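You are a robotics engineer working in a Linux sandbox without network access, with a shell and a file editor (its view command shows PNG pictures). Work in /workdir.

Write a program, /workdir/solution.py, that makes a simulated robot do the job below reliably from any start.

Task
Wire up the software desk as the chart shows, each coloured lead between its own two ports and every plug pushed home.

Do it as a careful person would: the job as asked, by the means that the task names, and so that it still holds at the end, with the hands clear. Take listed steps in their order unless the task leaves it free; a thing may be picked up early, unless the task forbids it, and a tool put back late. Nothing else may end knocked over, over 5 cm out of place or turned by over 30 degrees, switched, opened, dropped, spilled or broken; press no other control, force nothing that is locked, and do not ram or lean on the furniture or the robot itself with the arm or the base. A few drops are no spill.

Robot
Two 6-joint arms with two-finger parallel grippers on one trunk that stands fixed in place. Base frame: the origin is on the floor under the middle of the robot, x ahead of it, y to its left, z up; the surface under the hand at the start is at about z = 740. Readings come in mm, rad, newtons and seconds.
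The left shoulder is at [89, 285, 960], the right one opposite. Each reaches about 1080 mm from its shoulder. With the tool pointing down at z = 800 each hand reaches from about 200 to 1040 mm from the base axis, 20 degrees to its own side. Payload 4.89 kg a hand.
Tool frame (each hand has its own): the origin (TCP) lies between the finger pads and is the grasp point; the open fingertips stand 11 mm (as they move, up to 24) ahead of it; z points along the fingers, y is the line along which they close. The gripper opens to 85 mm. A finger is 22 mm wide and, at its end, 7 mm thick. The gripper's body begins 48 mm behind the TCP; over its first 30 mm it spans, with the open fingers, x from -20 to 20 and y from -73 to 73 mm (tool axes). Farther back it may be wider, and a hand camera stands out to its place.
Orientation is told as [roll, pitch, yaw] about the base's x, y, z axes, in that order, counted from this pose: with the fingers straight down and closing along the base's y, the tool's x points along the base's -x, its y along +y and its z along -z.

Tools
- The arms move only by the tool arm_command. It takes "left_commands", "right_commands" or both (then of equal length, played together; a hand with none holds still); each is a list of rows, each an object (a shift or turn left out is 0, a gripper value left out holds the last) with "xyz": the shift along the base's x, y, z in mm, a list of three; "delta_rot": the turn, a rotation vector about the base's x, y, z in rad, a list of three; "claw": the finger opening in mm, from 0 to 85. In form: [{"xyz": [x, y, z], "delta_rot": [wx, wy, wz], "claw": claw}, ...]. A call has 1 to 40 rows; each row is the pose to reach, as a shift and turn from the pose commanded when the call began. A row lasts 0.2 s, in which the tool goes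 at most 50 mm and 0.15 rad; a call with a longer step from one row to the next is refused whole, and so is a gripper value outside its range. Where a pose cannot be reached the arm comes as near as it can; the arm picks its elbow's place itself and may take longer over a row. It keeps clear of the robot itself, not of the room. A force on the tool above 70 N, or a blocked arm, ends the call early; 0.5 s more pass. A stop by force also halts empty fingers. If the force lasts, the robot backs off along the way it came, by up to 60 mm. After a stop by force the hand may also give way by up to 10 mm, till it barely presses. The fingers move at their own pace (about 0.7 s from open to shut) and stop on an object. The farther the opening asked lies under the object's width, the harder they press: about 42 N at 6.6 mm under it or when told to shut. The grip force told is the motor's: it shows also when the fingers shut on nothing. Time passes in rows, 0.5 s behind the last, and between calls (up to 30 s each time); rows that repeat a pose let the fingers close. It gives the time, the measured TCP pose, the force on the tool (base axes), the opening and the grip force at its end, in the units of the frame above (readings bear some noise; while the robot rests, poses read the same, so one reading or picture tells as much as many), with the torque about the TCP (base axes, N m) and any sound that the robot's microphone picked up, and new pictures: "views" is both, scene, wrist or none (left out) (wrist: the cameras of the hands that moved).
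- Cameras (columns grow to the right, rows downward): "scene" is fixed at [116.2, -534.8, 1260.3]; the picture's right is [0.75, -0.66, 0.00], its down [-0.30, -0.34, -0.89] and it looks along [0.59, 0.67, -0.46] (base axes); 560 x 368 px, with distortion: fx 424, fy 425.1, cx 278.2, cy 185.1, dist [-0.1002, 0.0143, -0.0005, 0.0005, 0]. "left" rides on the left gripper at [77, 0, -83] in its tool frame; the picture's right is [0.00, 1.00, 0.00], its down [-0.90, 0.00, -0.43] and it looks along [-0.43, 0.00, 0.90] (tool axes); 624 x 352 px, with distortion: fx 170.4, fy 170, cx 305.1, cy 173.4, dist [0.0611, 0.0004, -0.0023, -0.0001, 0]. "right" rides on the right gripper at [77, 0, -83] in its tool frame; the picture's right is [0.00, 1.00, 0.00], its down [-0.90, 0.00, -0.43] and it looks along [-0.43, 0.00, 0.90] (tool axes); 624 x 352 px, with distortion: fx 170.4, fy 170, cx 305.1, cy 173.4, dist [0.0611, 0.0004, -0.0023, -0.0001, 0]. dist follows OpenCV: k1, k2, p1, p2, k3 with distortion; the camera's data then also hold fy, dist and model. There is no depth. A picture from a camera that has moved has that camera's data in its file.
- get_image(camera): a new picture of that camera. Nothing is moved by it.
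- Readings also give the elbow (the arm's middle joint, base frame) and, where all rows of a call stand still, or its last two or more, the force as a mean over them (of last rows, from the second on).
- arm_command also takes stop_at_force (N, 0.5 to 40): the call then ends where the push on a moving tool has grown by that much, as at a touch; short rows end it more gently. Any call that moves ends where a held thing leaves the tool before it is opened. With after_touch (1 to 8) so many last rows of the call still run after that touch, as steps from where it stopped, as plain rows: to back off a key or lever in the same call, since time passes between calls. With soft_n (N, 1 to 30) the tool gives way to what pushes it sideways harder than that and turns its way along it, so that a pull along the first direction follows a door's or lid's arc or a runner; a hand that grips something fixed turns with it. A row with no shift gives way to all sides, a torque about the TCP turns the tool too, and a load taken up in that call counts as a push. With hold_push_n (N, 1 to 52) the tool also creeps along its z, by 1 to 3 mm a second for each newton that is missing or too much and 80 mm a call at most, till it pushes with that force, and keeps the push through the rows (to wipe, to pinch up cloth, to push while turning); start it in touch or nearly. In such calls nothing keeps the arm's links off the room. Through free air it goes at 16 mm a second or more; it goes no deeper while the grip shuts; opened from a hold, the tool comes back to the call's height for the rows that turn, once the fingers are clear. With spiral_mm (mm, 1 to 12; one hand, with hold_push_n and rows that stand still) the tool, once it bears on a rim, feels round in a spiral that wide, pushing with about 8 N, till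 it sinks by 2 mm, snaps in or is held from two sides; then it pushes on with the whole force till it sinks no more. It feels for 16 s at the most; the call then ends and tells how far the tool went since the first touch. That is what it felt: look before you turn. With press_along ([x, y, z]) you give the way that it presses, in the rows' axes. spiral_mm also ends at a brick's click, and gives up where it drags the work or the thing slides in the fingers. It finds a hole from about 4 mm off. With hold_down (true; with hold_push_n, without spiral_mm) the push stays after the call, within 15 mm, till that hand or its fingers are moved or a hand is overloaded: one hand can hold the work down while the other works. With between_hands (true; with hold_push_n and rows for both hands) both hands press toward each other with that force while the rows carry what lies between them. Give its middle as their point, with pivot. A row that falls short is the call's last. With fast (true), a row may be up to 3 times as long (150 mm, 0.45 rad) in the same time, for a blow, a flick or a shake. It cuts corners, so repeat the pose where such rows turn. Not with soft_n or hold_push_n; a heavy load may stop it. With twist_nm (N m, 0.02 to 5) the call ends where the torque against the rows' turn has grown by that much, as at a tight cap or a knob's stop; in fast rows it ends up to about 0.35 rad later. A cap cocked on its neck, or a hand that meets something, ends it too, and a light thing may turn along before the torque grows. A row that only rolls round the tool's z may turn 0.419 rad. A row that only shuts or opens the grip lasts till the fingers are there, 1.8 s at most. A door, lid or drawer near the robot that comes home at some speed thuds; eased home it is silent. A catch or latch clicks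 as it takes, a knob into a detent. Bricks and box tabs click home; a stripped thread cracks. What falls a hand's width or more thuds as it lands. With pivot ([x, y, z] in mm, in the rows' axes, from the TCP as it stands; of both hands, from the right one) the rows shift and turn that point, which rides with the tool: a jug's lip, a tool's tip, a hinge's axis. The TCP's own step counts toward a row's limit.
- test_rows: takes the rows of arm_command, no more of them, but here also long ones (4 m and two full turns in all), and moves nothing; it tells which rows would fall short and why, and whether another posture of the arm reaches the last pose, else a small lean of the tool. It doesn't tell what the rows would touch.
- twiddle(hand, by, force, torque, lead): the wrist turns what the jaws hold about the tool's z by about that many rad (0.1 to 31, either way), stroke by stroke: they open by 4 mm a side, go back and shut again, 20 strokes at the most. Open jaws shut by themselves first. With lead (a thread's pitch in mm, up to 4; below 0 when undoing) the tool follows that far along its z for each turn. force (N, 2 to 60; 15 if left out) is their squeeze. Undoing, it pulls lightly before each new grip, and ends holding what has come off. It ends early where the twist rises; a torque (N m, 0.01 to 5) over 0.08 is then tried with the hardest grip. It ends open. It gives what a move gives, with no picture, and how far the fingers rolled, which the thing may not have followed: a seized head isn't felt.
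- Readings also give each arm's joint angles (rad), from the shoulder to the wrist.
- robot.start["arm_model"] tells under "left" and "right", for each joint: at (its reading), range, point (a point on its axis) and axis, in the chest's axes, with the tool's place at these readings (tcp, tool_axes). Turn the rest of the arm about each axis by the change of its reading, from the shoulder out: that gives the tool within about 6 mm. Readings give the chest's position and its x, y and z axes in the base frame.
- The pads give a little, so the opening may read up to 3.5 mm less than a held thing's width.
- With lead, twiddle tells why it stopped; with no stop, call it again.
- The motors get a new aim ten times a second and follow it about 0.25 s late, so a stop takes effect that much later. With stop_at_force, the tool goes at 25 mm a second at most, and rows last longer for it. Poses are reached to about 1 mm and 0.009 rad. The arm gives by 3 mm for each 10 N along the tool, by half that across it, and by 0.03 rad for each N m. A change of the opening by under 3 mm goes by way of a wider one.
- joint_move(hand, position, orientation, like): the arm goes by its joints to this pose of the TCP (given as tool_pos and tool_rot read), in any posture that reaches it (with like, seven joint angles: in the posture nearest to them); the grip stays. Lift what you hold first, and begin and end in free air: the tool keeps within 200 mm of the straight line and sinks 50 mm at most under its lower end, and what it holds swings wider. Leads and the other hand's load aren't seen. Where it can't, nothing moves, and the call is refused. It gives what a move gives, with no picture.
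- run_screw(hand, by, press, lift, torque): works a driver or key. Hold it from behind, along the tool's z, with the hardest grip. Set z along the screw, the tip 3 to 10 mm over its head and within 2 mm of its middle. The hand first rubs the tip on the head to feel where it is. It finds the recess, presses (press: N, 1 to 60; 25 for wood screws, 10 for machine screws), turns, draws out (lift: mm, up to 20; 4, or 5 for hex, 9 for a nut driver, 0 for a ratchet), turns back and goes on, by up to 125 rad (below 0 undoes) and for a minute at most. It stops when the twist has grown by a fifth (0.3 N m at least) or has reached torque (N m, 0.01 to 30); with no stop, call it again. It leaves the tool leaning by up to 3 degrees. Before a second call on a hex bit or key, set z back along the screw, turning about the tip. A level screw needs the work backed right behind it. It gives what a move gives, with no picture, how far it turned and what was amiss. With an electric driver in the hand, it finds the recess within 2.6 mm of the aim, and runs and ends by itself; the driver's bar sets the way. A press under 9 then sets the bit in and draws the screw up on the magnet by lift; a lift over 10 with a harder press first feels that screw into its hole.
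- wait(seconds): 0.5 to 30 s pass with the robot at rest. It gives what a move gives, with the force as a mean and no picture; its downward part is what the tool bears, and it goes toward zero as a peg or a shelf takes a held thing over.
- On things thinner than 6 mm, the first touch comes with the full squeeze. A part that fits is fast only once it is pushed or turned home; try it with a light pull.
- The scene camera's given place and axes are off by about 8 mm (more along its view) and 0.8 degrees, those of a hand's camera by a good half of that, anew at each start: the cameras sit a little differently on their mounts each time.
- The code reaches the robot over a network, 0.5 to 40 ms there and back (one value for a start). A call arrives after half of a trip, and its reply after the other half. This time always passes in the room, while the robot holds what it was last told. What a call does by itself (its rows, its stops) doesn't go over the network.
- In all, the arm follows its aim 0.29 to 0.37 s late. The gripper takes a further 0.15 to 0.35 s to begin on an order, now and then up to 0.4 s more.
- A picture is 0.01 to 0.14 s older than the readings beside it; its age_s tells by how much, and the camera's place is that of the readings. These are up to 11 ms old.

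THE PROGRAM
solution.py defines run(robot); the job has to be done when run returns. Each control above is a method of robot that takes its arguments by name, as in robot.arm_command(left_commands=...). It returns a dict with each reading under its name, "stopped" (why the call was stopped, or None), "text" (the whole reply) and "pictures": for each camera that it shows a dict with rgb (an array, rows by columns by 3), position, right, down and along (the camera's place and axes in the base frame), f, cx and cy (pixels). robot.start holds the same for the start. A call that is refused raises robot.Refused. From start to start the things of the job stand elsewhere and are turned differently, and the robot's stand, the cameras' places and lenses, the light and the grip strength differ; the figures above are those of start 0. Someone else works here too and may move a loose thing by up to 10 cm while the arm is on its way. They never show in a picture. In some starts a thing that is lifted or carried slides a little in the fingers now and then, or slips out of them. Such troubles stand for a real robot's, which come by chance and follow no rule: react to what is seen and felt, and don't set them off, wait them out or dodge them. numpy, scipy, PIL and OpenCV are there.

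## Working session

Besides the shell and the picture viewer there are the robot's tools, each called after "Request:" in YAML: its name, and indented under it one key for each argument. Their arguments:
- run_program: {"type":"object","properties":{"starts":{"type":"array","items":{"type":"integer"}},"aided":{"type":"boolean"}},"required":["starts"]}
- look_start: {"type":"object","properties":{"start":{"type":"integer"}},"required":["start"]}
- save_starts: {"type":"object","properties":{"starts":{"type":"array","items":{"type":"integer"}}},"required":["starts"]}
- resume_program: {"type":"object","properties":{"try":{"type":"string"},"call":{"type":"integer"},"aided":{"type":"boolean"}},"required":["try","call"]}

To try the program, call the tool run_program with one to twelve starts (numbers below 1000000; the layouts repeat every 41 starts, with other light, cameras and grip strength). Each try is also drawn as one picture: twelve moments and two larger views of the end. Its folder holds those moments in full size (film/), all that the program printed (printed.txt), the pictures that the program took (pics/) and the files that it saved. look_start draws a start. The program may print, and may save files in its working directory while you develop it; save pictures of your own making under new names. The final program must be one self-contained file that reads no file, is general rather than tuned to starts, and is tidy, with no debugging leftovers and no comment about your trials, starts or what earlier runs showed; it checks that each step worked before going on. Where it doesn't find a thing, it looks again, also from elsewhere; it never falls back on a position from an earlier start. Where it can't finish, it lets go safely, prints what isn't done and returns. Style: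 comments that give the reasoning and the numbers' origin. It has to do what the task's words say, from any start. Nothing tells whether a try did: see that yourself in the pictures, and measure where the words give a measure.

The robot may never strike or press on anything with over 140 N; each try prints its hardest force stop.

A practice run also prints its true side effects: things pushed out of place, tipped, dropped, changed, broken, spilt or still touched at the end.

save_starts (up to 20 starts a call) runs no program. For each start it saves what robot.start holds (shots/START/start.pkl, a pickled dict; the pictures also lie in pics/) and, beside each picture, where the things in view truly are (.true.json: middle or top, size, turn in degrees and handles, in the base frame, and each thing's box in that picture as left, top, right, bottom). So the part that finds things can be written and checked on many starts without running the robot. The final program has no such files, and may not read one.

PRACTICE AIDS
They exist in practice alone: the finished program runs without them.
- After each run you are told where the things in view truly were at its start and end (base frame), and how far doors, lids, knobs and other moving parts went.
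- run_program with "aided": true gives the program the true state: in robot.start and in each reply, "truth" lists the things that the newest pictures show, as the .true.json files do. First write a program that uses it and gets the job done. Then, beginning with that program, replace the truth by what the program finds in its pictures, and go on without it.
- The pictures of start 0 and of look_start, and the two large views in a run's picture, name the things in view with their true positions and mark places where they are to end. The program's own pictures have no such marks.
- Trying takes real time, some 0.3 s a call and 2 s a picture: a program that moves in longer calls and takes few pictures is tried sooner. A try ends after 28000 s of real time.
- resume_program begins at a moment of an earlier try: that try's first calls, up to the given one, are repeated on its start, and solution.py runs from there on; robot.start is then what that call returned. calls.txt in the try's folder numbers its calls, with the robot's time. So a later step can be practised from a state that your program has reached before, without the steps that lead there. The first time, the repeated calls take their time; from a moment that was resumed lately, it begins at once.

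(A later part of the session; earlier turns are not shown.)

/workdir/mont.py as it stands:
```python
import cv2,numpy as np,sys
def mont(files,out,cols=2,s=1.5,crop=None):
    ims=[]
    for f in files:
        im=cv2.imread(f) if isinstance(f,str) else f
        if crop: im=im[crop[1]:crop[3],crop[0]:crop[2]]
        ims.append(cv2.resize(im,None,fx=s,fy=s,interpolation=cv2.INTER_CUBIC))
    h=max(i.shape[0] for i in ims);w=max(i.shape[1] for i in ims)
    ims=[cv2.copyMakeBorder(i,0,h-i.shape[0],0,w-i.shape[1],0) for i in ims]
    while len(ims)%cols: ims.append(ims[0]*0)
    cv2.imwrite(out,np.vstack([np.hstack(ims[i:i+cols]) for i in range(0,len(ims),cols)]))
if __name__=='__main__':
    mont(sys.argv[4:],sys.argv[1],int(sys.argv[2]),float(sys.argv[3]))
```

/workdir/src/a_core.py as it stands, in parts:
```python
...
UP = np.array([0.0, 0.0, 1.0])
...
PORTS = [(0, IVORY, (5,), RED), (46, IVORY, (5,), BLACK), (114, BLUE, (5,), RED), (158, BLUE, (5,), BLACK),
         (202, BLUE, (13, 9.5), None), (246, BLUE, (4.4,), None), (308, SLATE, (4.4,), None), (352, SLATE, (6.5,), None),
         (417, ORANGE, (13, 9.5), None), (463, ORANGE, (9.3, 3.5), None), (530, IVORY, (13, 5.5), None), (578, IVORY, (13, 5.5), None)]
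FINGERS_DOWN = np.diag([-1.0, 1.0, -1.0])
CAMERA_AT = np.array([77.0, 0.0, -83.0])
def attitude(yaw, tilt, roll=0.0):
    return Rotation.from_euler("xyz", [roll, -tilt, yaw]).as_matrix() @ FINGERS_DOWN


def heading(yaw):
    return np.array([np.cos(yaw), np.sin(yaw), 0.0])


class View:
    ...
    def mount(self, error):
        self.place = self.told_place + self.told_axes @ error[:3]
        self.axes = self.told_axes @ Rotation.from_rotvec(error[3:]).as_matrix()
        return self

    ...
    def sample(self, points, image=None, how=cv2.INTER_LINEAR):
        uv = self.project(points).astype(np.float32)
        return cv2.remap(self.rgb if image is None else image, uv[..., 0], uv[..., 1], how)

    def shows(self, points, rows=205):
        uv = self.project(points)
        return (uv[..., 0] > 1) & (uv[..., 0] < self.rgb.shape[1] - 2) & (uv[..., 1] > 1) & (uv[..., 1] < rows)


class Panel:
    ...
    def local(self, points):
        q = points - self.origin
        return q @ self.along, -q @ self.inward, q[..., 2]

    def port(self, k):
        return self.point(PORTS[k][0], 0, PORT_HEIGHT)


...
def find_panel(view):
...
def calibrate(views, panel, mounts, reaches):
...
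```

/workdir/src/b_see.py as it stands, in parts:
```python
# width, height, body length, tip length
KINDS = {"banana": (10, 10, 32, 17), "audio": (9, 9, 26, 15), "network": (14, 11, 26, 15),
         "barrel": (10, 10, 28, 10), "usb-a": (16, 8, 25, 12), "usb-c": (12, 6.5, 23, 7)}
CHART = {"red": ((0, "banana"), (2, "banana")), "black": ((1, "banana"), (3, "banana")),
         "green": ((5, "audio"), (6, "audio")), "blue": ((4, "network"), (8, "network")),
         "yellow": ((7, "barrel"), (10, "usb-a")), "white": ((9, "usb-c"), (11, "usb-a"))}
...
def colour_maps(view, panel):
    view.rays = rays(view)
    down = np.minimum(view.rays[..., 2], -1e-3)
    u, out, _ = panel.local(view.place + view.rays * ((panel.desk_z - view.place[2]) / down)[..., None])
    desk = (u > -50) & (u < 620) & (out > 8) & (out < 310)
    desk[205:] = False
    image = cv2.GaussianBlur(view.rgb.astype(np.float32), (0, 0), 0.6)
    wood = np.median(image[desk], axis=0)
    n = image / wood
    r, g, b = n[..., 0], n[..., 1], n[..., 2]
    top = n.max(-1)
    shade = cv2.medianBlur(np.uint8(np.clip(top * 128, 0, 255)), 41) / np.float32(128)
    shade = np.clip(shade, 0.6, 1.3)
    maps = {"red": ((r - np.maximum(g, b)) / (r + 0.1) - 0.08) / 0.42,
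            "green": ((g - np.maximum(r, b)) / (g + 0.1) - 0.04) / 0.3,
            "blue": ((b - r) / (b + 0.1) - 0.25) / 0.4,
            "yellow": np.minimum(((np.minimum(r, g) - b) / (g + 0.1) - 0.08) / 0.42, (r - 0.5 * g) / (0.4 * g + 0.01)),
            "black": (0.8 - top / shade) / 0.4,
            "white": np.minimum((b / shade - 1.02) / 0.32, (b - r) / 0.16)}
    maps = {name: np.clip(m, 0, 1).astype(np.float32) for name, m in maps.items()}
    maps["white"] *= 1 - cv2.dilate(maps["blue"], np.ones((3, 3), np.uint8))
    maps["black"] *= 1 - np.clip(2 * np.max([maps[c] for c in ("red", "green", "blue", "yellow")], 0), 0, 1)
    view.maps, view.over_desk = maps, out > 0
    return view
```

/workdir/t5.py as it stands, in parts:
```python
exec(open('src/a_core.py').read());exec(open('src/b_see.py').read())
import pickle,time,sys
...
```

View /workdir/v/a.png

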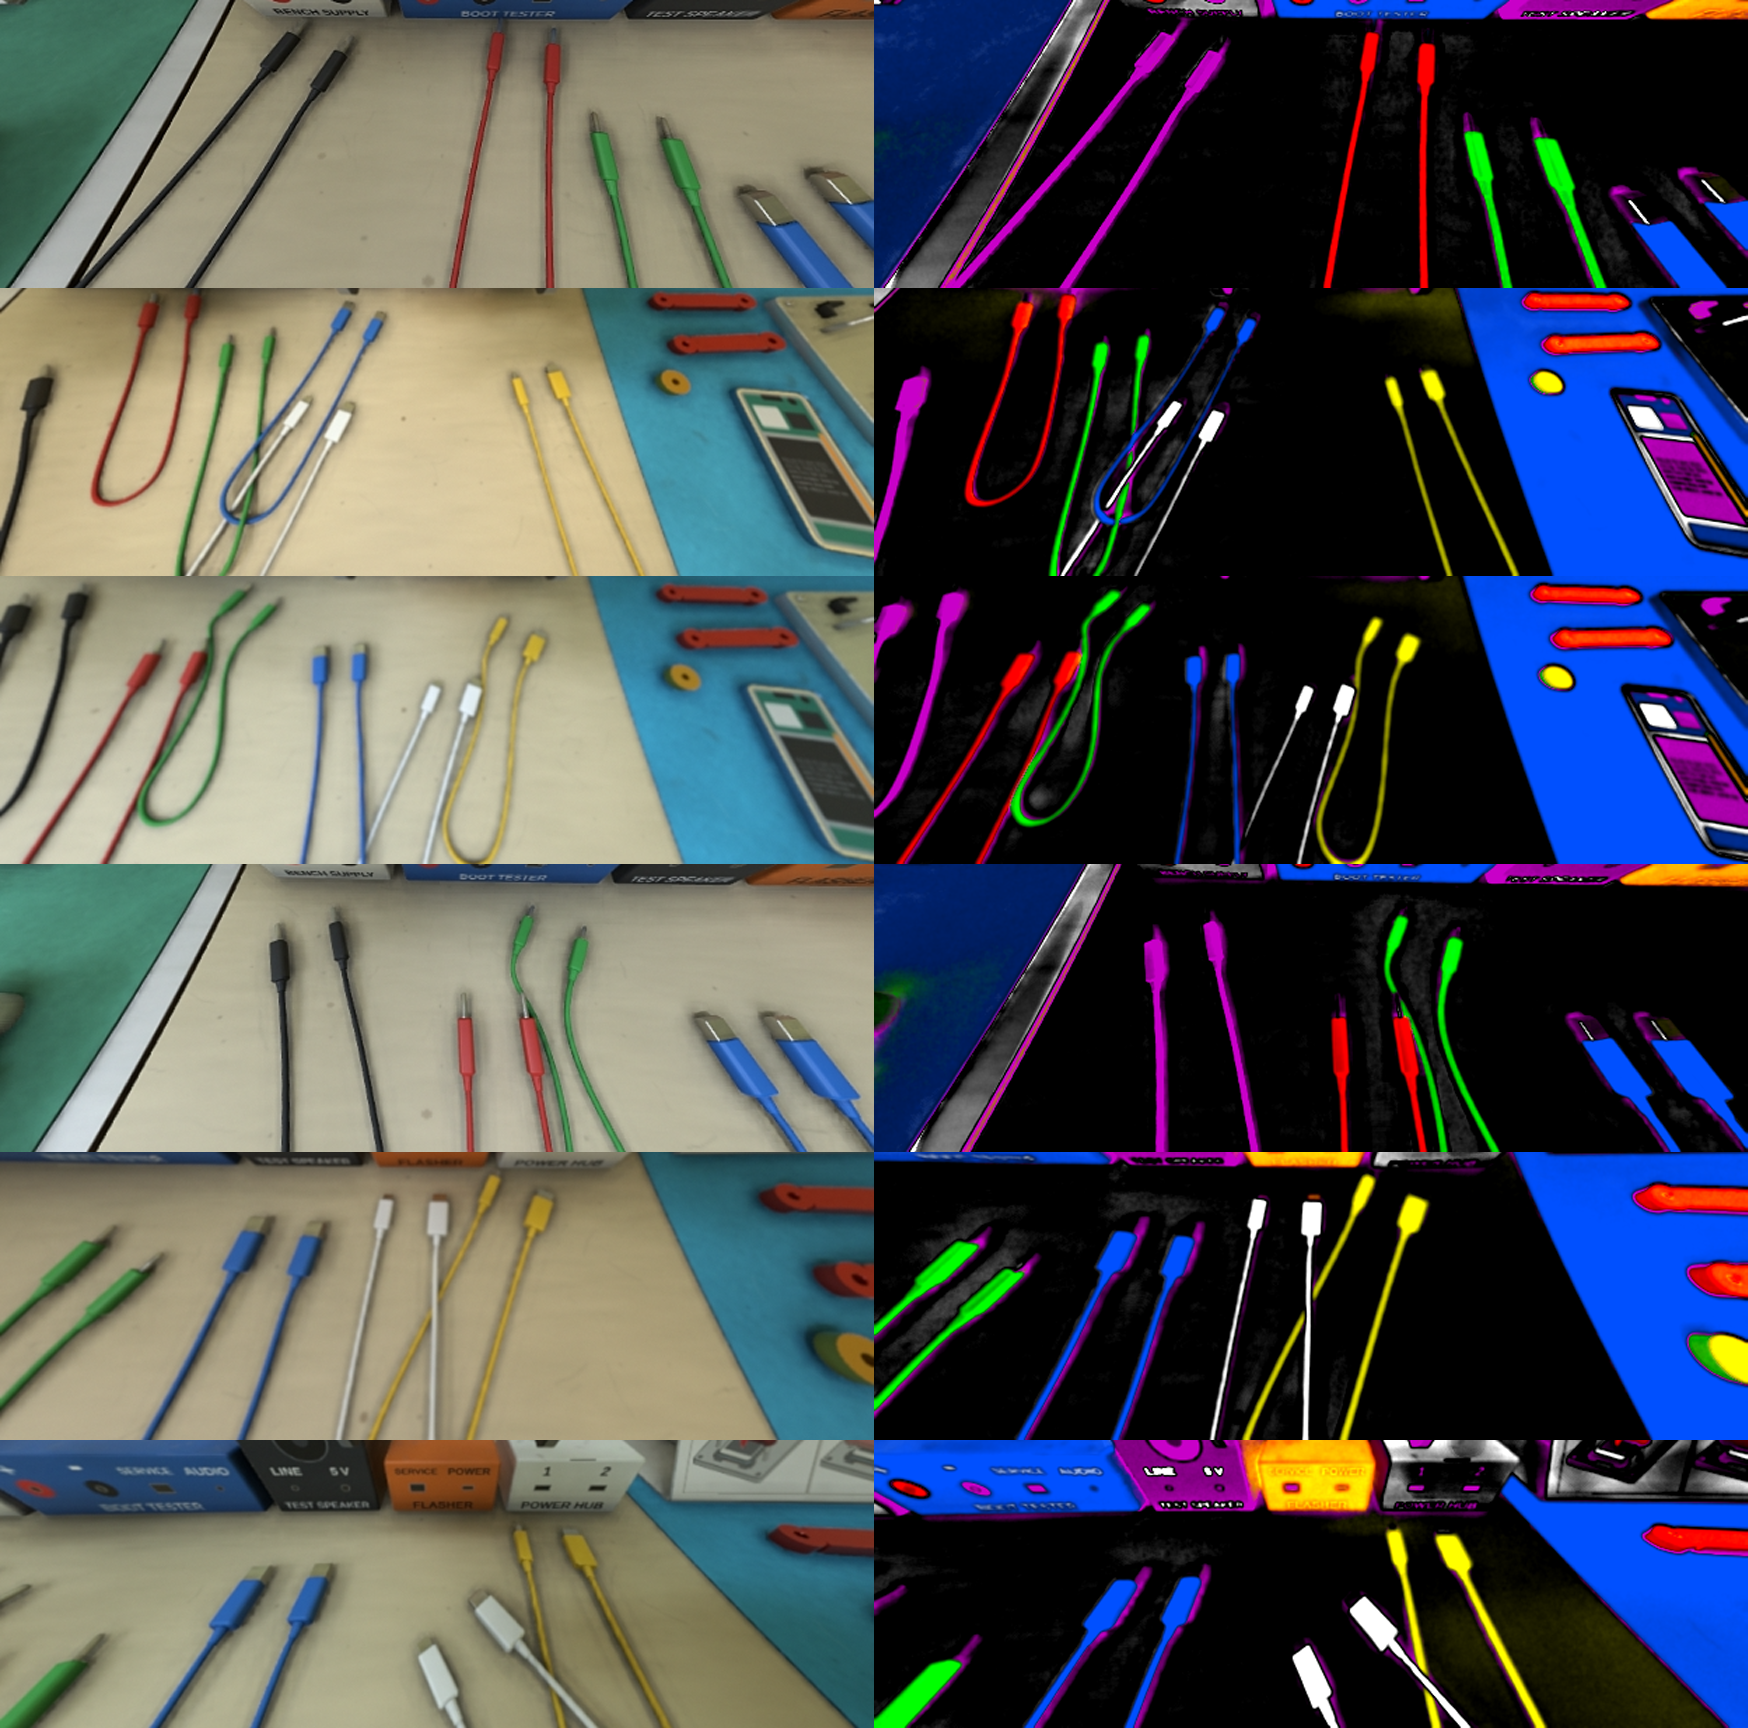

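```bash
cd /workdir; python3 - <<'EOF'
s=open('src/b_see.py').read()
s=s.replace('(0.8 - top / shade) / 0.4','(0.66 - top / shade) / 0.3').replace('((b - r) / (b + 0.1) - 0.25) / 0.4','((b - r) / (b + 0.1) - 0.2) / 0.4')
s+='''

class Plug:
    def __init__(self, colour, kind, middle, yaw, fit=0.0):
        self.colour, self.kind, self.middle, self.yaw, self.fit = colour, kind, np.array(middle, float), yaw, fit
        self.width, self.height, self.length, self.tip = KINDS[kind]
        self.ahead, self.left = heading(yaw), heading(yaw + np.pi / 2)

    def point(self, along, across=0.0, up=0.0):
        along, across, up = (np.asarray(a, float)[..., None] for a in np.broadcast_arrays(along, across, up))
        return self.middle + along * self.ahead + across * self.left + up * UP


def outline(x, y, slope_x, slope_y, size):
    width, height, length = size[:3]
    body = np.min([np.maximum(abs(x + dz * slope_x) - length / 2, abs(y + dz * slope_y) - width / 2)
                   for dz in (1 - height / 2, 0, height / 2 - 1)], axis=0)
    behind = -x - length / 2
    radius = np.interp(behind, [0, 10, 11], [3.0, 2.5, 2.0]) * np.hypot(1, slope_y)
    return np.minimum(body, np.maximum(abs(y) - radius, -behind))


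class Patch:
    def __init__(self, view, colour, middle, radius=36):
        x, y = np.meshgrid(*[np.arange(-radius, radius + 1.0)] * 2)
        points = middle + np.dstack([x, y, 0 * x])
        self.points, self.middle = points.reshape(-1, 3), middle
        self.seen = view.sample(points, view.maps[colour]).ravel()
        others = np.max([view.sample(points, m) for c, m in view.maps.items() if c != colour], axis=0)
        self.weight = (view.shows(points) * np.clip(1 - 1.5 * others, 0, 1)).ravel()
        self.weight = np.maximum(self.weight, self.seen * view.shows(self.points))
        self.slope = (self.points - view.place) / (middle[2] - view.place[2])
        self.blur = max(1.0, 1.3 * np.linalg.norm(middle - view.place) / view.pic["f"])

    def distance(self, pose, size, pick=slice(None)):
        ahead, left = heading(pose[2]), heading(pose[2] + np.pi / 2)
        q, slope = self.points[pick] - [pose[0], pose[1], 0], self.slope[pick]
        x = q @ ahead
        return outline(x, q @ left, slope @ ahead, slope @ left, size), x

    def drawn(self, pose, size, pick):
        return np.clip(0.5 - self.distance(pose, size, pick)[0] / (2 * self.blur), 0, 1)

    def near(self, pose, size):
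        distance, x = self.distance(pose, size)
        return np.flatnonzero((distance < 5) & (x > -size[2] / 2 - 16))

    def score(self, pose, size):
        pick = self.near(pose, size)
        drawn, seen, weight = self.drawn(pose, size, pick), self.seen[pick], self.weight[pick]
        miss = np.sum(weight * (drawn - seen) ** 2) + 0.15 * np.sum((1 - weight) * drawn)
        return 1 - miss / max(np.sum(drawn ** 2), 1)

    def refine(self, pose, size):
        for _ in range(2):
            pick = self.near(pose, size)
            start = np.array(pose)
            pose = start + least_squares(lambda d: self.weight[pick] * (self.drawn(start + d, size, pick) - self.seen[pick]),
                                         np.zeros(3), x_scale=[1, 1, 0.1], max_nfev=12, xtol=1e-3, ftol=1e-3).x
        return pose


def fit_plug(view, panel, colour, near, yaws):
    kinds = {kind for _, kind in CHART[colour]}
    best = None
    for kind in sorted(kinds):
        size = KINDS[kind]
        middle = np.array([near[0], near[1], panel.desk_z + size[1] / 2])
        patch = Patch(view, colour, middle)
        yaw = max(yaws, key=lambda a: patch.score((*middle[:2], a), size))
        for start in (yaw, yaw + np.pi)[:1 + (len(yaws) > 1)]:
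            pose = patch.refine((*middle[:2], start), size)
            plug = Plug(colour, kind, (*pose[:2], middle[2]), (pose[2] + np.pi) % (2 * np.pi) - np.pi, patch.score(pose, size))
            if best is None or plug.fit > best.fit:
                best = plug
    return best


def find_plugs(view, panel, colour):
    u, out = np.meshgrid(np.arange(-150, 720, 1.5), np.arange(4, 340, 1.5))
    points = panel.point(u, out, 5)
    ray = points - view.place
    usable = view.shows(points) & (abs(ray @ panel.along) < -1.1 * ray[..., 2])
    seen = view.sample(points, view.maps[colour]) * view.shows(points)
    thick = cv2.GaussianBlur(seen, (0, 0), 4.0) * usable * (cv2.blur(seen, (33, 33)) < 0.45)
    peaks = np.argwhere((thick == ndimage.maximum_filter(thick, 13)) & (thick > 0.42))
    plugs = []
    for i, j in sorted(peaks, key=lambda p: -thick[tuple(p)])[:6]:
        plug = fit_plug(view, panel, colour, points[i, j], np.radians(np.arange(0, 360, 15)))
        if plug.fit > 0.5 and all(np.linalg.norm(plug.middle - p.middle) > 8 for p in plugs):
            plugs.append(plug)
    return sorted(plugs, key=lambda p: -p.fit)
'''
open('src/b_see.py','w').write(s)
EOF
cat > t6.py <<'EOF'
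exec(open('src/a_core.py').read());exec(open('src/b_see.py').read())
import pickle,time,sys,collections
dims=collections.defaultdict(list);errs=collections.defaultdict(list)
for st in (1,2,3,4,5,10):
    log,pose,m=pickle.load(open(f'runs/006_start{st}/log.pkl','rb'))
    P=Panel(*pose)
    T=[t for t in log[0]['truth'] if 'plug' in t['name']]
    for i in (4,5):
      for s in m:
        t=time.time();v=colour_maps(View(log[i],s).mount(m[s]),P);line=''
        for c in CHART:
            for p in find_plugs(v,P,c):
                tt=[t for t in T if t['name'].startswith(c)]
                ctr=p.point(p.tip/2)
                ok=True
                if tt:
                    t_=min(tt,key=lambda t:np.linalg.norm(t['centre']-ctr));e=ctr-t_['centre']
                    ey=(np.degrees(p.yaw)-t_['yaw']-90+180)%360-180
                    ok=np.linalg.norm(e)<5 and abs(ey)<10 and p.kind[:3] in t_['name']
                    if ok: errs[c,p.kind,i].append((e@p.ahead,e@p.left,ey,p.fit))
                elif p.fit>.8: errs[c,p.kind,i].append((0,0,0,p.fit))
                if not ok or p.fit<.8: line+=f' {c}/{p.kind}{np.round(P.local(p.middle)[:2]).astype(int)} {p.fit:.2f}'+('' if ok else 'X')
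                if ok and p.fit>.85 and i==4:
                    pa=Patch(v,c,p.middle);x0=np.r_[p.middle[:2],p.yaw,p.width,p.length];pick=pa.near(x0[:3],KINDS[p.kind])
                    r=least_squares(lambda x:pa.weight[pick]*(pa.drawn(x[:3],(x[3],p.height,x[4]),pick)-pa.seen[pick]),x0)
                    dims[c,p.kind].append(r.x[3:])
        print(st,i,s,round(time.time()-t,1),line)
np.set_printoptions(precision=2,suppress=True)
for k,v in sorted(dims.items()): print(k,len(v),np.median(v,0),np.std(v,0))
for k,v in sorted(errs.items()): print(k,len(v),np.mean(v,0),np.std(v,0))
EOF
python3 t6.py
```

```text
1 4 left 1.6 
1 4 right 2.1 
1 5 left 4.4  black/banana[-63 217] 0.77X black/banana[-61 173] 0.68X black/banana[-129  126] 0.63X black/banana[-154  165] 0.63X blue/network[-150  258] 0.69X blue/network[-150   33] 0.68X blue/network[-105  260] 0.64X blue/network[-104  240] 0.63X white/usb-a[-74  31] 0.73 white/usb-a[-74 225] 0.71 white/usb-a[-74 103] 0.58 white/usb-a[-74 155] 0.58 white/usb-a[-74 131] 0.57
1 5 right 2.9  red/banana[728  30] 0.71X red/banana[728  90] 0.61X yellow/usb-a[696 132] 0.88X
2 4 left 2.2  black/banana[  4 151] 0.58X white/usb-a[-75  21] 0.68
2 4 right 1.9 
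2 5 left 3.9  black/banana[130   8] 0.81X black/banana[-157  164] 0.68X blue/network[-150  260] 0.68X blue/network[-139  250] 0.65X blue/network[-106  144] 0.65X blue/network[-110  259] 0.63X white/usb-a[-75 175] 0.66 white/usb-a[-75 230] 0.66 white/usb-a[-76  93] 0.64 white/usb-a[-75 198] 0.63
2 5 right 1.9  red/banana[728  31] 0.71X red/banana[727  90] 0.63X blue/network[693  21] 0.65X yellow/usb-a[695 133] 0.87X
3 4 left 1.2  white/usb-a[-75  24] 0.74
3 4 right 1.6 
3 5 left 3.0  black/banana[-155  162] 0.70X blue/network[-150   43] 0.67X blue/network[-138  279] 0.67X blue/network[-131  246] 0.65X blue/network[-104  255] 0.63X white/usb-a[-75  36] 0.78 white/usb-a[-76  64] 0.71 white/usb-a[-75 230] 0.69 white/usb-a[-75 161] 0.68 white/usb-a[-75  97] 0.66
3 5 right 1.7  red/banana[729  30] 0.75X red/banana[727  89] 0.62X yellow/usb-a[692 131] 0.87X
4 4 left 1.1  white/usb-a[-74  12] 0.66
4 4 right 1.2 
4 5 left 2.4  black/banana[ 8 -4] 0.86X black/banana[-157  166] 0.70X blue/network[-111    4] 0.72X blue/network[-132  249] 0.66X blue/network[-114   29] 0.64X blue/network[-108  251] 0.64X white/usb-a[-75 228] 0.71 white/usb-a[-76 165] 0.67 white/usb-a[-76  89] 0.67
4 5 right 1.5  red/banana[729  31] 0.70X red/banana[726  90] 0.60X yellow/usb-a[694 133] 0.87X
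5 4 left 1.1  black/banana[ 28 118] 0.68 black/banana[ -9 141] 0.63
5 4 right 1.6 
5 5 left 3.3  black/banana[-156  165] 0.69X blue/network[-149  257] 0.71X blue/network[-132   30] 0.66X blue/network[-105  160] 0.64X blue/network[-110  254] 0.63X white/usb-a[-77  23] 0.79 white/usb-a[-76 228] 0.71 white/usb-a[-77  59] 0.68 white/usb-a[-77 172] 0.64 white/usb-a[-77  96] 0.63
5 5 right 2.7  red/banana[726  34] 0.66X red/banana[727  90] 0.64X yellow/usb-a[691 132] 0.87X
10 4 left 1.4 
10 4 right 1.5 
10 5 left 2.6  black/banana[-155  166] 0.68X blue/network[-147  257] 0.71X blue/network[-151   34] 0.66X blue/network[-102  160] 0.64X blue/network[-107  253] 0.63X white/usb-a[-74 223] 0.70 white/usb-a[-74 212] 0.67 white/usb-a[-74 173] 0.67 white/usb-a[-75  93] 0.65
10 5 right 1.9  red/banana[729  30] 0.72X red/banana[728  90] 0.62X yellow/usb-a[695 133] 0.88X
('black', 'banana') 6 [ 7.99 31.52] [0.35 0.33]
('blue', 'network') 18 [11.38 27.95] [0.37 7.41]
('green', 'audio') 16 [ 7.7  26.24] [0.42 0.62]
('red', 'banana') 12 [ 9.31 31.67] [0.36 0.36]
('white', 'usb-a') 4 [14.7  26.55] [0.41 2.41]
('white', 'usb-c') 5 [10.51 23.25] [1.52 4.64]
('yellow', 'barrel') 6 [ 9.14 27.92] [0.78 0.38]
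('yellow', 'usb-a') 6 [15.29 28.39] [0.37 0.96]
('black', 'banana', 4) 9 [ 0.39 -0.69 -1.5   0.85] [0.84 0.65 1.29 0.11]
('black', 'banana', 5) 12 [ 0.03 -0.66 -0.93  0.95] [0.84 0.98 0.52 0.02]
('blue', 'network', 4) 18 [ 1.43  0.06 -0.8   0.94] [0.7  0.98 1.17 0.01]
('blue', 'network', 5) 24 [1.5  0.58 0.33 0.95] [0.54 0.7  1.1  0.01]
('green', 'audio', 4) 16 [ 1.05 -0.06 -0.27  0.96] [0.47 0.85 0.8  0.02]
('green', 'audio', 5) 24 [0.67 0.11 0.52 0.96] [0.65 0.79 0.77 0.02]
('red', 'banana', 4) 12 [ 0.03  0.35 -0.09  0.97] [0.59 0.45 0.38 0.01]
('red', 'banana', 5) 16 [ 0.   -0.01 -0.06  0.97] [0.43 0.74 0.5  0.02]
('white', 'usb-a', 4) 4 [0.   0.   0.   0.94] [0.   0.   0.   0.03]
('white', 'usb-a', 5) 8 [0.  0.  0.  0.9] [0.   0.   0.   0.06]
('white', 'usb-c', 4) 6 [0.   0.   0.   0.89] [0.   0.   0.   0.05]
('white', 'usb-c', 5) 11 [0.   0.   0.   0.92] [0.   0.   0.   0.03]
('yellow', 'barrel', 4) 6 [ 0.31  0.24 -0.13  0.97] [0.79 0.44 0.28 0.01]
('yellow', 'barrel', 5) 6 [-0.06 -0.14 -0.43  0.96] [1.07 0.54 0.46 0.02]
('yellow', 'usb-a', 4) 6 [ 2.81  0.12 -0.35  0.95] [0.56 0.3  0.45 0.01]
('yellow', 'usb-a', 5) 6 [ 2.65 -0.02 -0.43  0.95] [0.25 0.45 0.52 0.01]
```

```bash
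cd /workdir; python3 - <<'EOF'
s=open('src/b_see.py').read()
s=s.replace('"audio": (9, 9, 26, 15), "network": (14, 11, 26, 15)','"audio": (9, 9, 27, 14), "network": (14, 11, 28, 13)').replace('"usb-a": (16, 8, 25, 12), "usb-c": (12, 6.5, 23, 7)','"usb-a": (16, 8, 28, 9), "usb-c": (12, 6.5, 24, 7)')
s=s.replace("abs(y + dz * slope_y) - width / 2)","abs(y + dz * slope_y) - width / 2 + 0.5)")
s=s.replace("np.arange(-150, 720, 1.5)","np.arange(-70, 640, 1.5)")
open('src/b_see.py','w').write(s)
s=open('src/a_core.py').read()
s=s.replace("rows=205","rows=196")
open('src/a_core.py','w').write(s)
EOF
cat > src/c_hand.py <<'EOF'


def turn_between(start, end):
    return Rotation.from_matrix(end @ start.T).as_rotvec()


def turned(axes, rotvec):
    return Rotation.from_rotvec(rotvec).as_matrix() @ axes


class Hand:
    def __init__(self, robot, side):
        self.robot, self.side = robot, side
        self.read(robot.start)
        self.aim, self.aim_axes = self.place, self.axes

    def read(self, reply):
        self.reply = reply
        self.place = np.array(reply[self.side + "_tool_pos"], float)
        self.axes = Rotation.from_euler("xyz", reply[self.side + "_tool_rot"]).as_matrix() @ FINGERS_DOWN
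        self.force = np.array(reply[self.side + "_wrist_force"], float)
        self.width = reply[self.side + "_width"]

    def rows(self, poses, claw=None, step=40.0, hold=1):
        rows, place, axes = [], self.aim, self.aim_axes
        for goal, goal_axes in poses:
            turn = turn_between(axes, goal_axes)
            count = max(1, int(np.ceil(max(np.linalg.norm(goal - place) / step, np.linalg.norm(turn) / 0.13))))
            for share in np.arange(1, count + 1) / count:
                rows.append({"xyz": (place + share * (goal - place) - self.aim).tolist(),
                             "delta_rot": turn_between(self.aim_axes, turned(axes, share * turn)).tolist()})
            place, axes = goal, goal_axes
        if claw is not None:
            rows[0]["claw"] = float(claw)
        return rows + [rows[-1]] * hold

    def arrived(self, reply, goal, trust):
        self.read(reply)
        self.miss = np.linalg.norm(self.place - goal[0])
        if reply["stopped"] or (trust and self.miss > 4):
            trust = 1.0
        self.aim = goal[0] + trust * (self.place - goal[0])
        self.aim_axes = turned(goal[1], trust * turn_between(goal[1], self.axes))

    def go(self, *poses, claw=None, step=40.0, hold=1, trust=0.4, **options):
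        rows = self.rows(poses, claw, step, hold)
        while len(rows) > 40:
            step *= 1.2
            rows = self.rows(poses, claw, min(step, 48), hold)
        reply = self.robot.arm_command(**{self.side + "_commands": rows}, **options)
        self.arrived(reply, poses[-1], trust)
        return reply

    def settle(self, place, axes, ignore=np.zeros(3), within=0.5):
        for _ in range(3):
            error = place - self.place
            if np.linalg.norm(error - (error @ ignore) * ignore) < within:
                break
            self.aim = self.place
            self.go((place, axes), trust=0.0)

    def grip(self, opening, **options):
        return self.go((self.aim, self.aim_axes), claw=opening, hold=2, trust=0.0, **options)


def go_both(hands, ways, claw=None, **options):
    rows = [hand.rows(way, claw) for hand, way in zip(hands, ways)]
    count = max(map(len, rows))
    reply = hands[0].robot.arm_command(**{hand.side + "_commands": r + [r[-1]] * (count - len(r))
                                          for hand, r in zip(hands, rows)}, **options)
    for hand, way in zip(hands, ways):
        hand.arrived(reply, way[-1], 0.4)
    return reply
EOF
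cat > explore3.py <<'EOF'
import pickle
d=np.radians
def show(h,tag=''):
    r=h.reply
    extra=[l for l in r['text'].split('\n') if not l.startswith(('left_','right_','left j','right j','chest','clock'))]
    print('  ',tag,h.place,'F',h.force,'w',h.width,extra or '')
def run(robot):
    hands=[Hand(robot,'left'),Hand(robot,'right')]
    sides=('left','right')
    log=[go_both(hands,[[(np.array([660.,y,930]),attitude(0,d(35)))] for y in (170,-170)],claw=85,views='wrist')]
    panel=max([find_panel(View(log[0],s)) for s in sides],key=lambda a:a[1])[0]
    def pose(u,out,h,yaw=0,tilt=0):
        R=attitude(panel.yaw+d(yaw),d(tilt))
        return [(panel.point(u,out,h)-R@CAMERA_AT,R)]
    for a,b in (((130,170,170,0,25),(450,170,170,0,25)),((150,160,130,30,40),(470,160,130,30,40)),((110,160,130,-30,40),(430,160,130,-30,40)),((130,120,190,0,5),(450,120,190,0,5))):
        log.append(go_both(hands,[pose(*a),pose(*b)],views='wrist'))
    vs=[View(r,s) for r in log for s in sides]
    panel,m,n,e=calibrate(vs[:2],panel,{'left':np.zeros(6),'right':np.zeros(6)},(14,))
    panel,m,n,e=calibrate(vs,panel,m,(14,6,3))
    print(panel.pose.round(4),n,round(e,3))
    for colour in CHART:
      todo=list(CHART[colour])
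      for n in range(2):
        r=go_both(hands,[pose(130,160,250),pose(450,160,250)],views='wrist');log.append(r)
        ps=sorted([p for s in sides for p in find_plugs(colour_maps(View(r,s).mount(m[s]),panel),panel,colour)],key=lambda p:-p.fit)
        plugs=[]
        for p in ps:
            if p.fit>.8 and all(np.linalg.norm(p.middle-q.middle)>10 for q in plugs) and (n==0 or abs(panel.local(p.middle)[0]-PORTS[done][0])>25 or panel.local(p.middle)[1]>30): plugs.append(p)
        plugs=sorted(plugs[:2-n],key=lambda p:panel.local(p.middle)[0])
        print(colour,[(p.kind,np.round(panel.local(p.middle)[:2]).tolist(),round(np.degrees(p.yaw)),round(p.fit,2)) for p in plugs])
        if len(plugs)<2-n: break
        i=0
        if n==0:
            us=[panel.local(p.middle)[0] for p in plugs]
            sep=[us[1]-PORTS[todo[0][0]][0],PORTS[todo[1][0]][0]-us[0]]
            i=int(np.argmin([s if s>30 else 1000-s for s in sep]))
        p=plugs[i];done,kind=todo.pop(i);port=panel.port(done)
        k=0 if p.middle[1]+port[1]>0 else 1
        h=hands[k];o=hands[1-k]
        tilt=d(10 if done<8 else 6)
        def grasp(p):
            R=attitude(p.yaw,tilt)
            z=panel.desk_z+24*np.cos(tilt)+11*np.sin(tilt)+.5
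            pad=p.point(p.length/2-16.5)
            return pad-R[:,2]*(z-pad[2])/np.cos(tilt),R
        g,R=grasp(p)
        ways=[[(np.r_[g[:2],panel.desk_z+150],R),(g+45*UP,R)],pose(620 if k==0 else -30,260,330)]
        r=go_both([h,o],ways,claw=p.width+10)
        r=robot.arm_command(**{h.side+'_commands':[{}]},views='wrist');log.append(r)
        p=fit_plug(colour_maps(View(r,h.side).mount(m[h.side]),panel),panel,colour,p.middle,[p.yaw])
        print('   refit',p.kind,p.middle.round(1),round(np.degrees(p.yaw)),round(p.fit,2))
        g,R=grasp(p)
        h.go((g+12*UP,R));h.settle(g+12*UP,R,UP,.8)
        h.go((g,R),step=6,hold=2,trust=0);show(h,'down %.1f'%(h.place[2]-g[2]))
        log.append(h.grip(0,views='wrist'));show(h,'shut')
        front=p.point(p.length/2);lev=np.array([(front-h.place)@p.ahead,0,front[2]-h.place[2]])
        Rg=attitude(p.yaw,tilt);lev=Rg.T@(lev[0]*p.ahead+lev[2]*UP)
        Ri=attitude(panel.yaw,tilt);seat=port-Ri@lev
        out=max(0,70-panel.local(p.middle)[1])
        pre=seat-(p.tip+4)*panel.inward
        h.go((g+55*UP,R),(g+55*UP-out*panel.inward,Ri),(pre+28*UP-15*panel.inward,Ri),(pre-5*panel.inward,Ri),step=25)
        h.go((pre,Ri));h.settle(pre,Ri,panel.inward)
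        log.append(h.grip(0,views='wrist'));show(h,'pre %s'%(h.place-pre).round(1))
        r=robot.arm_command(**{h.side+'_commands':[{}]*3},hold_push_n=20,spiral_mm=4,press_along=panel.inward.tolist())
        h.read(r);h.aim,h.aim_axes=h.place,h.axes;show(h,'push %s'%(h.place-seat).round(1))
        h.grip(p.width+8);show(h,'open')
        log.append(h.go((h.aim+50*UP-10*panel.inward,Ri),views='wrist'))
        h.go((h.aim+70*UP-50*panel.inward,Ri))
    log.append(go_both(hands,[pose(130,160,250),pose(450,160,250)],views='wrist'))
    pickle.dump((log,panel.pose,m),open('log.pkl','wb'))
EOF
cat src/a_core.py src/b_see.py src/c_hand.py explore3.py > solution.py
```

```text
(no output)
```

Request:
run_program:
  starts: [0]
  aided: true

```text
start 0: the program ran to its end; ended at 411 s after 194 calls; force stops 0; side effects: none; picture: runs/007_start0/film.png
truly, at the start (base frame, mm): red patch lead middle [548.0, 211.0, 743.0]; red banana plug middle [673.0, 229.0, 745.0], turned -92.0 degrees; red banana plug middle [671.0, 185.0, 745.0], turned -92.0 degrees; black patch lead middle [603.0, 356.0, 743.0]; black banana plug middle [728.0, 365.0, 745.0], turned -96.0 degrees; black banana plug middle [723.0, 322.0, 745.0], turned -96.0 degrees; blue patch lead middle [587.0, -9.0, 743.0]; blue network plug middle [700.0, 41.0, 745.0], turned -76.0 degrees; blue network plug middle [710.0, -2.0, 745.0], turned -76.0 degrees; green patch lead middle [568.0, 136.0, 742.0]; green audio plug middle [692.0, 141.0, 744.0], turned -98.0 degrees; green audio plug middle [686.0, 97.0, 744.0], turned -98.0 degrees; yellow patch lead middle [567.0, -236.0, 742.0]; yellow barrel plug middle [682.0, -210.0, 745.0], turned -86.0 degrees; yellow usb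 plug middle [691.0, -246.0, 744.0], turned -93.0 degrees; white patch lead middle [642.0, -130.0, 742.0]
truly, at the end (base frame, mm): red patch lead middle [657.0, 264.0, 754.0]; red banana plug middle [772.0, 337.0, 772.0], turned -90.0 degrees; red banana plug middle [772.0, 223.0, 772.0], turned -90.0 degrees; black patch lead middle [653.0, 245.0, 758.0]; black banana plug middle [772.0, 291.0, 772.0], turned -90.0 degrees; black banana plug middle [772.0, 179.0, 772.0], turned -90.0 degrees; blue patch lead middle [669.0, 10.0, 757.0]; blue network plug middle [773.0, 135.0, 772.0], turned -89.0 degrees; blue network plug middle [772.0, -80.0, 772.0], turned -90.0 degrees; green patch lead middle [653.0, 60.0, 754.0]; green audio plug middle [773.0, 91.0, 772.0], turned -90.0 degrees; green audio plug middle [773.0, 29.0, 772.0], turned -90.0 degrees; yellow patch lead middle [650.0, -117.0, 753.0]; yellow barrel plug middle [749.0, -8.0, 745.0], turned -61.0 degrees; yellow usb plug middle [770.0, -193.0, 772.0], turned -91.0 degrees; white patch lead middle [686.0, -130.0, 755.0]
n [763.6 135.2 794.1] F [-0.1  0.3  0.9] w 21.5 
yellow [('barrel', [547.0, 102.0], 4, np.float64(0.98)), ('usb-a', [583.0, 92.0], -3, np.float64(0.98))]
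   refit barrel [ 676.8 -209.9  745.1] 3 0.93
   down 0.1 [ 671.1 -210.   766.3] F [ 1.1 -0.5  0. ] w 19.6 
   shut [ 671.1 -210.   766.3] F [-0.2  0.   1. ] w 10.0 
   pre [0.3 0.1 0. ] [746.3 -14.8 793.3] F [ 0.1  0.2 -0.3] w 10.0 
   push [1.7 0.3 1.9] [761.7 -14.6 795.2] F [-2.1 -0.5 -0.5] w 10.0 ['the right tool went since the first touch: [7.9, 0.2, 1.7]', 'heard: snap', 'stopped in row 3 (right hand): it sank and bears again, or is held from two sides; the commanded pose is now the measured one']
   open [761.6 -14.6 795.1] F [ 0.8 -0.4  0.4] w 18.3 
yellow [('usb-a', [582.0, 91.0], -24, np.float64(0.98))]
   refit usb-a [ 688.7 -244.   744.1] -24 0.97
   down 0.3 [ 684.9 -242.   765.9] F [-0.8 -0.4  0.2] w 25.6 
   shut [ 684.9 -242.   766. ] F [-0.9 -0.1 -0.3] w 15.8 
   pre [-0.4 -0.1 -0.7] [ 747.9 -193.   793.3] F [-0.2  0.   0.1] w 15.8 
   push [ 3.8 -0.   2.2] [ 765.1 -192.9  796.2] F [-2.5 -0.7 -0.6] w 15.8 ['the right tool went since the first touch: [8.9, 0.0, 2.5]', 'heard: snap', 'stopped in row 3 (right hand): it sank and bears again, or is held from two sides; the commanded pose is now the measured one']
   open [ 765.  -192.9  796.2] F [-0.2  0.2  0.1] w 23.5 
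white [('usb-a', [-76.0, 16.0], -11, np.float64(0.86)), ('usb-c', [369.0, 32.0], 35, np.float64(0.96))]
   refit usb-c [747.2 -32.1 743.4] 35 0.97
   down -0.9 [742.3 -36.4 764.7] F [-0.6  0.   7.8] w 22.2 ['heard: pop']
   shut [741.9 -35.9 765.2] F [0.1 1.9 8.7] w 11.7 
   pre [-0.4  0.2  0. ] [ 749.7 -240.7  794. ] F [-0.6  0.3  0.5] w 11.7 
   push [3.8 2.4 3.4] [ 764.9 -238.5  797.4] F [ 0.2  1.1 -0.5] w 11.7 ['the right tool went since the first touch: [2.8, 2.0, 3.2]', 'stopped in row 3 (right hand): it sank and bears again, or is held from two sides; the commanded pose is now the measured one']
   open [ 764.9 -238.5  797.3] F [-0.1 -0.5 -0.2] w 19.6 
white [('usb-a', [-76.0, 23.0], -12, np.float64(0.84))]
   refit usb-a [755.3 414.4 744.1] -11 0.54
   down 1.5 [749.9 415.7 767.1] F [1.  0.9 0.2] w 26.8 
   shut [749.8 415.7 767. ] F [-0.2  0.3 -0.2] w 0.0 
   pre [ 0.7 -0.5 -0.1] [ 747.7 -126.4  794.9] F [-0.4 -0.2  0.4] w 0.0 
   push [ 6.9 -3.   0.4] [ 766.9 -128.9  795.4] F [-9.5  3.8  2. ] w 0.0 ['the left tool went since the first touch: [0.0, -2.1, 0.1]']
   open [ 766.8 -128.9  795.4] F [ 0.7 -0.3 -0.8] w 24.0
```

```bash
cd /workdir; cut -c1-260 runs/007_start0/printed.txt | grep -v '^   open'
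```

```text
[ 7.798862e+02  3.371319e+02  7.401064e+02 -5.000000e-04] 52 0.102
red [('banana', [108.0, 116.0], -2, np.float64(0.99)), ('banana', [152.0, 117.0], -2, np.float64(0.99))]
   refit banana [664.3 229.6 745.1] -2 0.97
   down -0.5 [660.4 230.1 765.7] F [0.  0.4 2. ] w 20.1 
   shut [660.4 230.  765.9] F [ 0.5 -0.9  1.2] w 10.1 
   pre [-0.7 -0.4  0.1] [738.3 336.8 793. ] F [0.8 0.4 0.7] w 10.1 
   push [ 1.2 -0.6  1.2] [761.2 336.5 794.1] F [-2.   1.  -1.1] w 10.1 ['the left tool went since the first touch: [11.6, -0.3, 1.2]', 'heard: snap', 'stopped in row 3 (left hand): it sank and bears again, or is held from two sides; the commanded pose is now t
red [('banana', [151.0, 111.0], -46, np.float64(0.99))]
   refit banana [668.2 186.4 745.1] -47 0.97
   down -0.6 [666.2 189.9 765.6] F [-0.2  0.6  1. ] w 19.9 
   shut [665.6 190.4 765.7] F [ 0.2  0.9 -0.5] w 9.9 
   pre [ 0.8  0.1 -0.2] [739.  223.3 792.5] F [-0.3 -0.1  0.4] w 9.9 
   push [ 1.  -0.4  1.3] [760.2 222.7 794. ] F [-1.3  0.3 -0.7] w 9.9 ['the left tool went since the first touch: [6.9, -0.3, 1.3]', 'heard: snap', 'stopped in row 3 (left hand): it sank and bears again, or is held from two sides; the commanded pose is now the
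black [('banana', [-28.0, 60.0], -7, np.float64(0.94)), ('banana', [15.0, 66.0], -7, np.float64(0.94))]
   refit banana [714.5 323.1 745.1] -6 0.96
   down 2.6 [711.9 324.5 768.8] F [ 0.  -1.1  8.6] w 19.4 
   shut [711.9 325.4 769.1] F [2.  2.6 9.4] w 9.9 
   pre [ 0.9  0.3 -0.3] [740.9 179.5 795.8] F [-0.4 -0.3  0.2] w 9.9 
   push [1.3 0.5 0.9] [762.3 179.6 797. ] F [-2.3 -1.6 -1.2] w 9.9 ['the left tool went since the first touch: [7.1, 0.3, 0.6]', 'heard: snap', 'stopped in row 3 (left hand): it sank and bears again, or is held from two sides; the commanded pose is now the mea
black [('banana', [-27.0, 56.0], 23, np.float64(0.95))]
   refit banana [723.9 364.8 745.1] 24 0.95
   down -0.1 [720.4 362.6 766.1] F [ 0.1  0.2 -0.6] w 20.2 
   shut [720.4 362.6 766.1] F [-0.6  0.4  0. ] w 10.2 
   pre [0.4 0.9 0.4] [739.2 292.1 793.5] F [-0.2  0.2  0. ] w 10.2 
   push [0.8 0.1 1.4] [760.6 291.2 794.5] F [-1.6 -0.4 -0.5] w 10.2 ['the left tool went since the first touch: [7.1, 0.1, 1.1]', 'heard: snap', 'stopped in row 3 (left hand): it sank and bears again, or is held from two sides; the commanded pose is now the me
green [('audio', [195.0, 95.0], -8, np.float64(0.99)), ('audio', [239.0, 101.0], -9, np.float64(0.98))]
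   refit audio [678.7  98.1 744.6] -9 0.96
   down -0.5 [673.   99.7 765.7] F [-0.4  0.1 -0.3] w 19.5 
   shut [673.   99.7 765.8] F [ 0.4  0.5 -0.3] w 9.1 
   pre [ 1.1  0.3 -0.1] [743.5  29.5 793.2] F [ 0.1 -0.3 -0.8] w 8.6 
   push [ 1.  -0.2  1.3] [761.4  28.9 794.6] F [-2.   0.5 -0.5] w 8.6 ['the left tool went since the first touch: [7.4, -0.1, 1.6]', 'heard: snap', 'stopped in row 3 (left hand): it sank and bears again, or is held from two sides; the commanded pose is now the
green [('audio', [195.0, 87.0], 35, np.float64(0.97))]
   refit audio [692.5 142.1 744.6] 36 0.96
   down 0.0 [687.  138.2 766.2] F [0.1 0.  0.1] w 19.3 
   shut [687.  138.3 766.1] F [0.  0.3 0.2] w 8.9 
   pre [-0.3  0.4 -0.6] [741.2  91.6 793. ] F [-0.4  0.3 -0.3] w 8.9 
   push [ 1.1 -0.   0.9] [760.6  91.1 794.5] F [-3.2 -0.9 -0.1] w 8.9 ['the left tool went since the first touch: [7.4, 0.0, 1.3]', 'heard: snap', 'stopped in row 3 (left hand): it sank and bears again, or is held from two sides; the commanded pose is now the 
blue [('network', [298.0, 86.0], 13, np.float64(0.97)), ('network', [340.0, 76.0], 14, np.float64(0.97))]
   refit network [703.7  -3.1 745.6] 14 0.98
   down 0.7 [699.3  -3.6 766.3] F [ 1.2 -0.3  1. ] w 23.8 
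   shut [699.4  -3.6 766.3] F [ 0.4 -0.2  0.6] w 13.9 
   pre [-0.4 -0.  -0.2] [744.  -79.9 792.6] F [-0.2 -0.6 -0.5] w 13.9 
   push [ 1.6 -0.   1.4] [763.  -79.9 794.2] F [-2.   0.4  0.5] w 13.9 ['the right tool went since the first touch: [7.4, 0.4, 1.5]', 'heard: snap', 'stopped in row 3 (right hand): it sank and bears again, or is held from two sides; the commanded pose is now t
blue [('network', [298.0, 84.0], 29, np.float64(0.96))]
   refit network [695.4  39.2 745.6] 29 0.93
   down 1.9 [691.   36.  768.1] F [1.9 1.1 2.7] w 24.0 
   shut [691.7  35.8 768.7] F [ 3.  -0.6  4.2] w 14.2 
   pre [ 0.4 -0.1  0.3] [744.3 135.  795.5] F [-0.4 -0.5  0.4] w 14.2 
   push [ 2.7  0.1 -1. ] [763.6 135.2 794.2] F [-2.4 -0.3  0.5] w 14.2 ['the left tool went since the first touch: [15.0, 0.3, -1.5]', 'heard: snap', 'stopped in row 3 (left hand): it sank and bears again, or is held from two sides; the commanded pose is now t
yellow [('barrel', [547.0, 102.0], 4, np.float64(0.98)), ('usb-a', [583.0, 92.0], -3, np.float64(0.98))]
   refit barrel [ 676.8 -209.9  745.1] 3 0.93
   down 0.1 [ 671.1 -210.   766.3] F [ 1.1 -0.5  0. ] w 19.6 
   shut [ 671.1 -210.   766.3] F [-0.2  0.   1. ] w 10.0 
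   pre [0.3 0.1 0. ] [746.3 -14.8 793.3] F [ 0.1  0.2 -0.3] w 10.0 
   push [1.7 0.3 1.9] [761.7 -14.6 795.2] F [-2.1 -0.5 -0.5] w 10.0 ['the right tool went since the first touch: [7.9, 0.2, 1.7]', 'heard: snap', 'stopped in row 3 (right hand): it sank and bears again, or is held from two sides; the commanded pose is now the 
yellow [('usb-a', [582.0, 91.0], -24, np.float64(0.98))]
   refit usb-a [ 688.7 -244.   744.1] -24 0.97
   down 0.3 [ 684.9 -242.   765.9] F [-0.8 -0.4  0.2] w 25.6 
   shut [ 684.9 -242.   766. ] F [-0.9 -0.1 -0.3] w 15.8 
   pre [-0.4 -0.1 -0.7] [ 747.9 -193.   793.3] F [-0.2  0.   0.1] w 15.8 
   push [ 3.8 -0.   2.2] [ 765.1 -192.9  796.2] F [-2.5 -0.7 -0.6] w 15.8 ['the right tool went since the first touch: [8.9, 0.0, 2.5]', 'heard: snap', 'stopped in row 3 (right hand): it sank and bears again, or is held from two sides; the commanded pose is no
white [('usb-a', [-76.0, 16.0], -11, np.float64(0.86)), ('usb-c', [369.0, 32.0], 35, np.float64(0.96))]
   refit usb-c [747.2 -32.1 743.4] 35 0.97
   down -0.9 [742.3 -36.4 764.7] F [-0.6  0.   7.8] w 22.2 ['heard: pop']
   shut [741.9 -35.9 765.2] F [0.1 1.9 8.7] w 11.7 
   pre [-0.4  0.2  0. ] [ 749.7 -240.7  794. ] F [-0.6  0.3  0.5] w 11.7 
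   push [3.8 2.4 3.4] [ 764.9 -238.5  797.4] F [ 0.2  1.1 -0.5] w 11.7 ['the right tool went since the first touch: [2.8, 2.0, 3.2]', 'stopped in row 3 (right hand): it sank and bears again, or is held from two sides; the commanded pose is now the measured one
white [('usb-a', [-76.0, 23.0], -12, np.float64(0.84))]
   refit usb-a [755.3 414.4 744.1] -11 0.54
   down 1.5 [749.9 415.7 767.1] F [1.  0.9 0.2] w 26.8 
   shut [749.8 415.7 767. ] F [-0.2  0.3 -0.2] w 0.0 
   pre [ 0.7 -0.5 -0.1] [ 747.7 -126.4  794.9] F [-0.4 -0.2  0.4] w 0.0 
   push [ 6.9 -3.   0.4] [ 766.9 -128.9  795.4] F [-9.5  3.8  2. ] w 0.0 ['the left tool went since the first touch: [0.0, -2.1, 0.1]']
```

```bash
cd /workdir; cat > t7.py <<'EOF'
exec(open('src/a_core.py').read());exec(open('src/b_see.py').read())
import pickle,time,sys
from mont import mont
log,pose,m=pickle.load(open('runs/007_start0/log.pkl','rb'))
P=Panel(*pose)
u,o=np.meshgrid(np.arange(-80,640,1/.85),np.arange(-10,260,1/.85));X=P.point(u,o,4)
ims=[]
for r in log[5:]:
    if len(r['pictures'])==2:
        a,b=[View(r,s).mount(m[s]).sample(X,how=cv2.INTER_CUBIC) for s in ('left','right')]
        ims.append(np.where((u<290)[...,None],a,b)[...,::-1])
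mont(ims[1:],'v/a.png',3,1)
EOF
python3 t7.py
```

```text
(no output)
```

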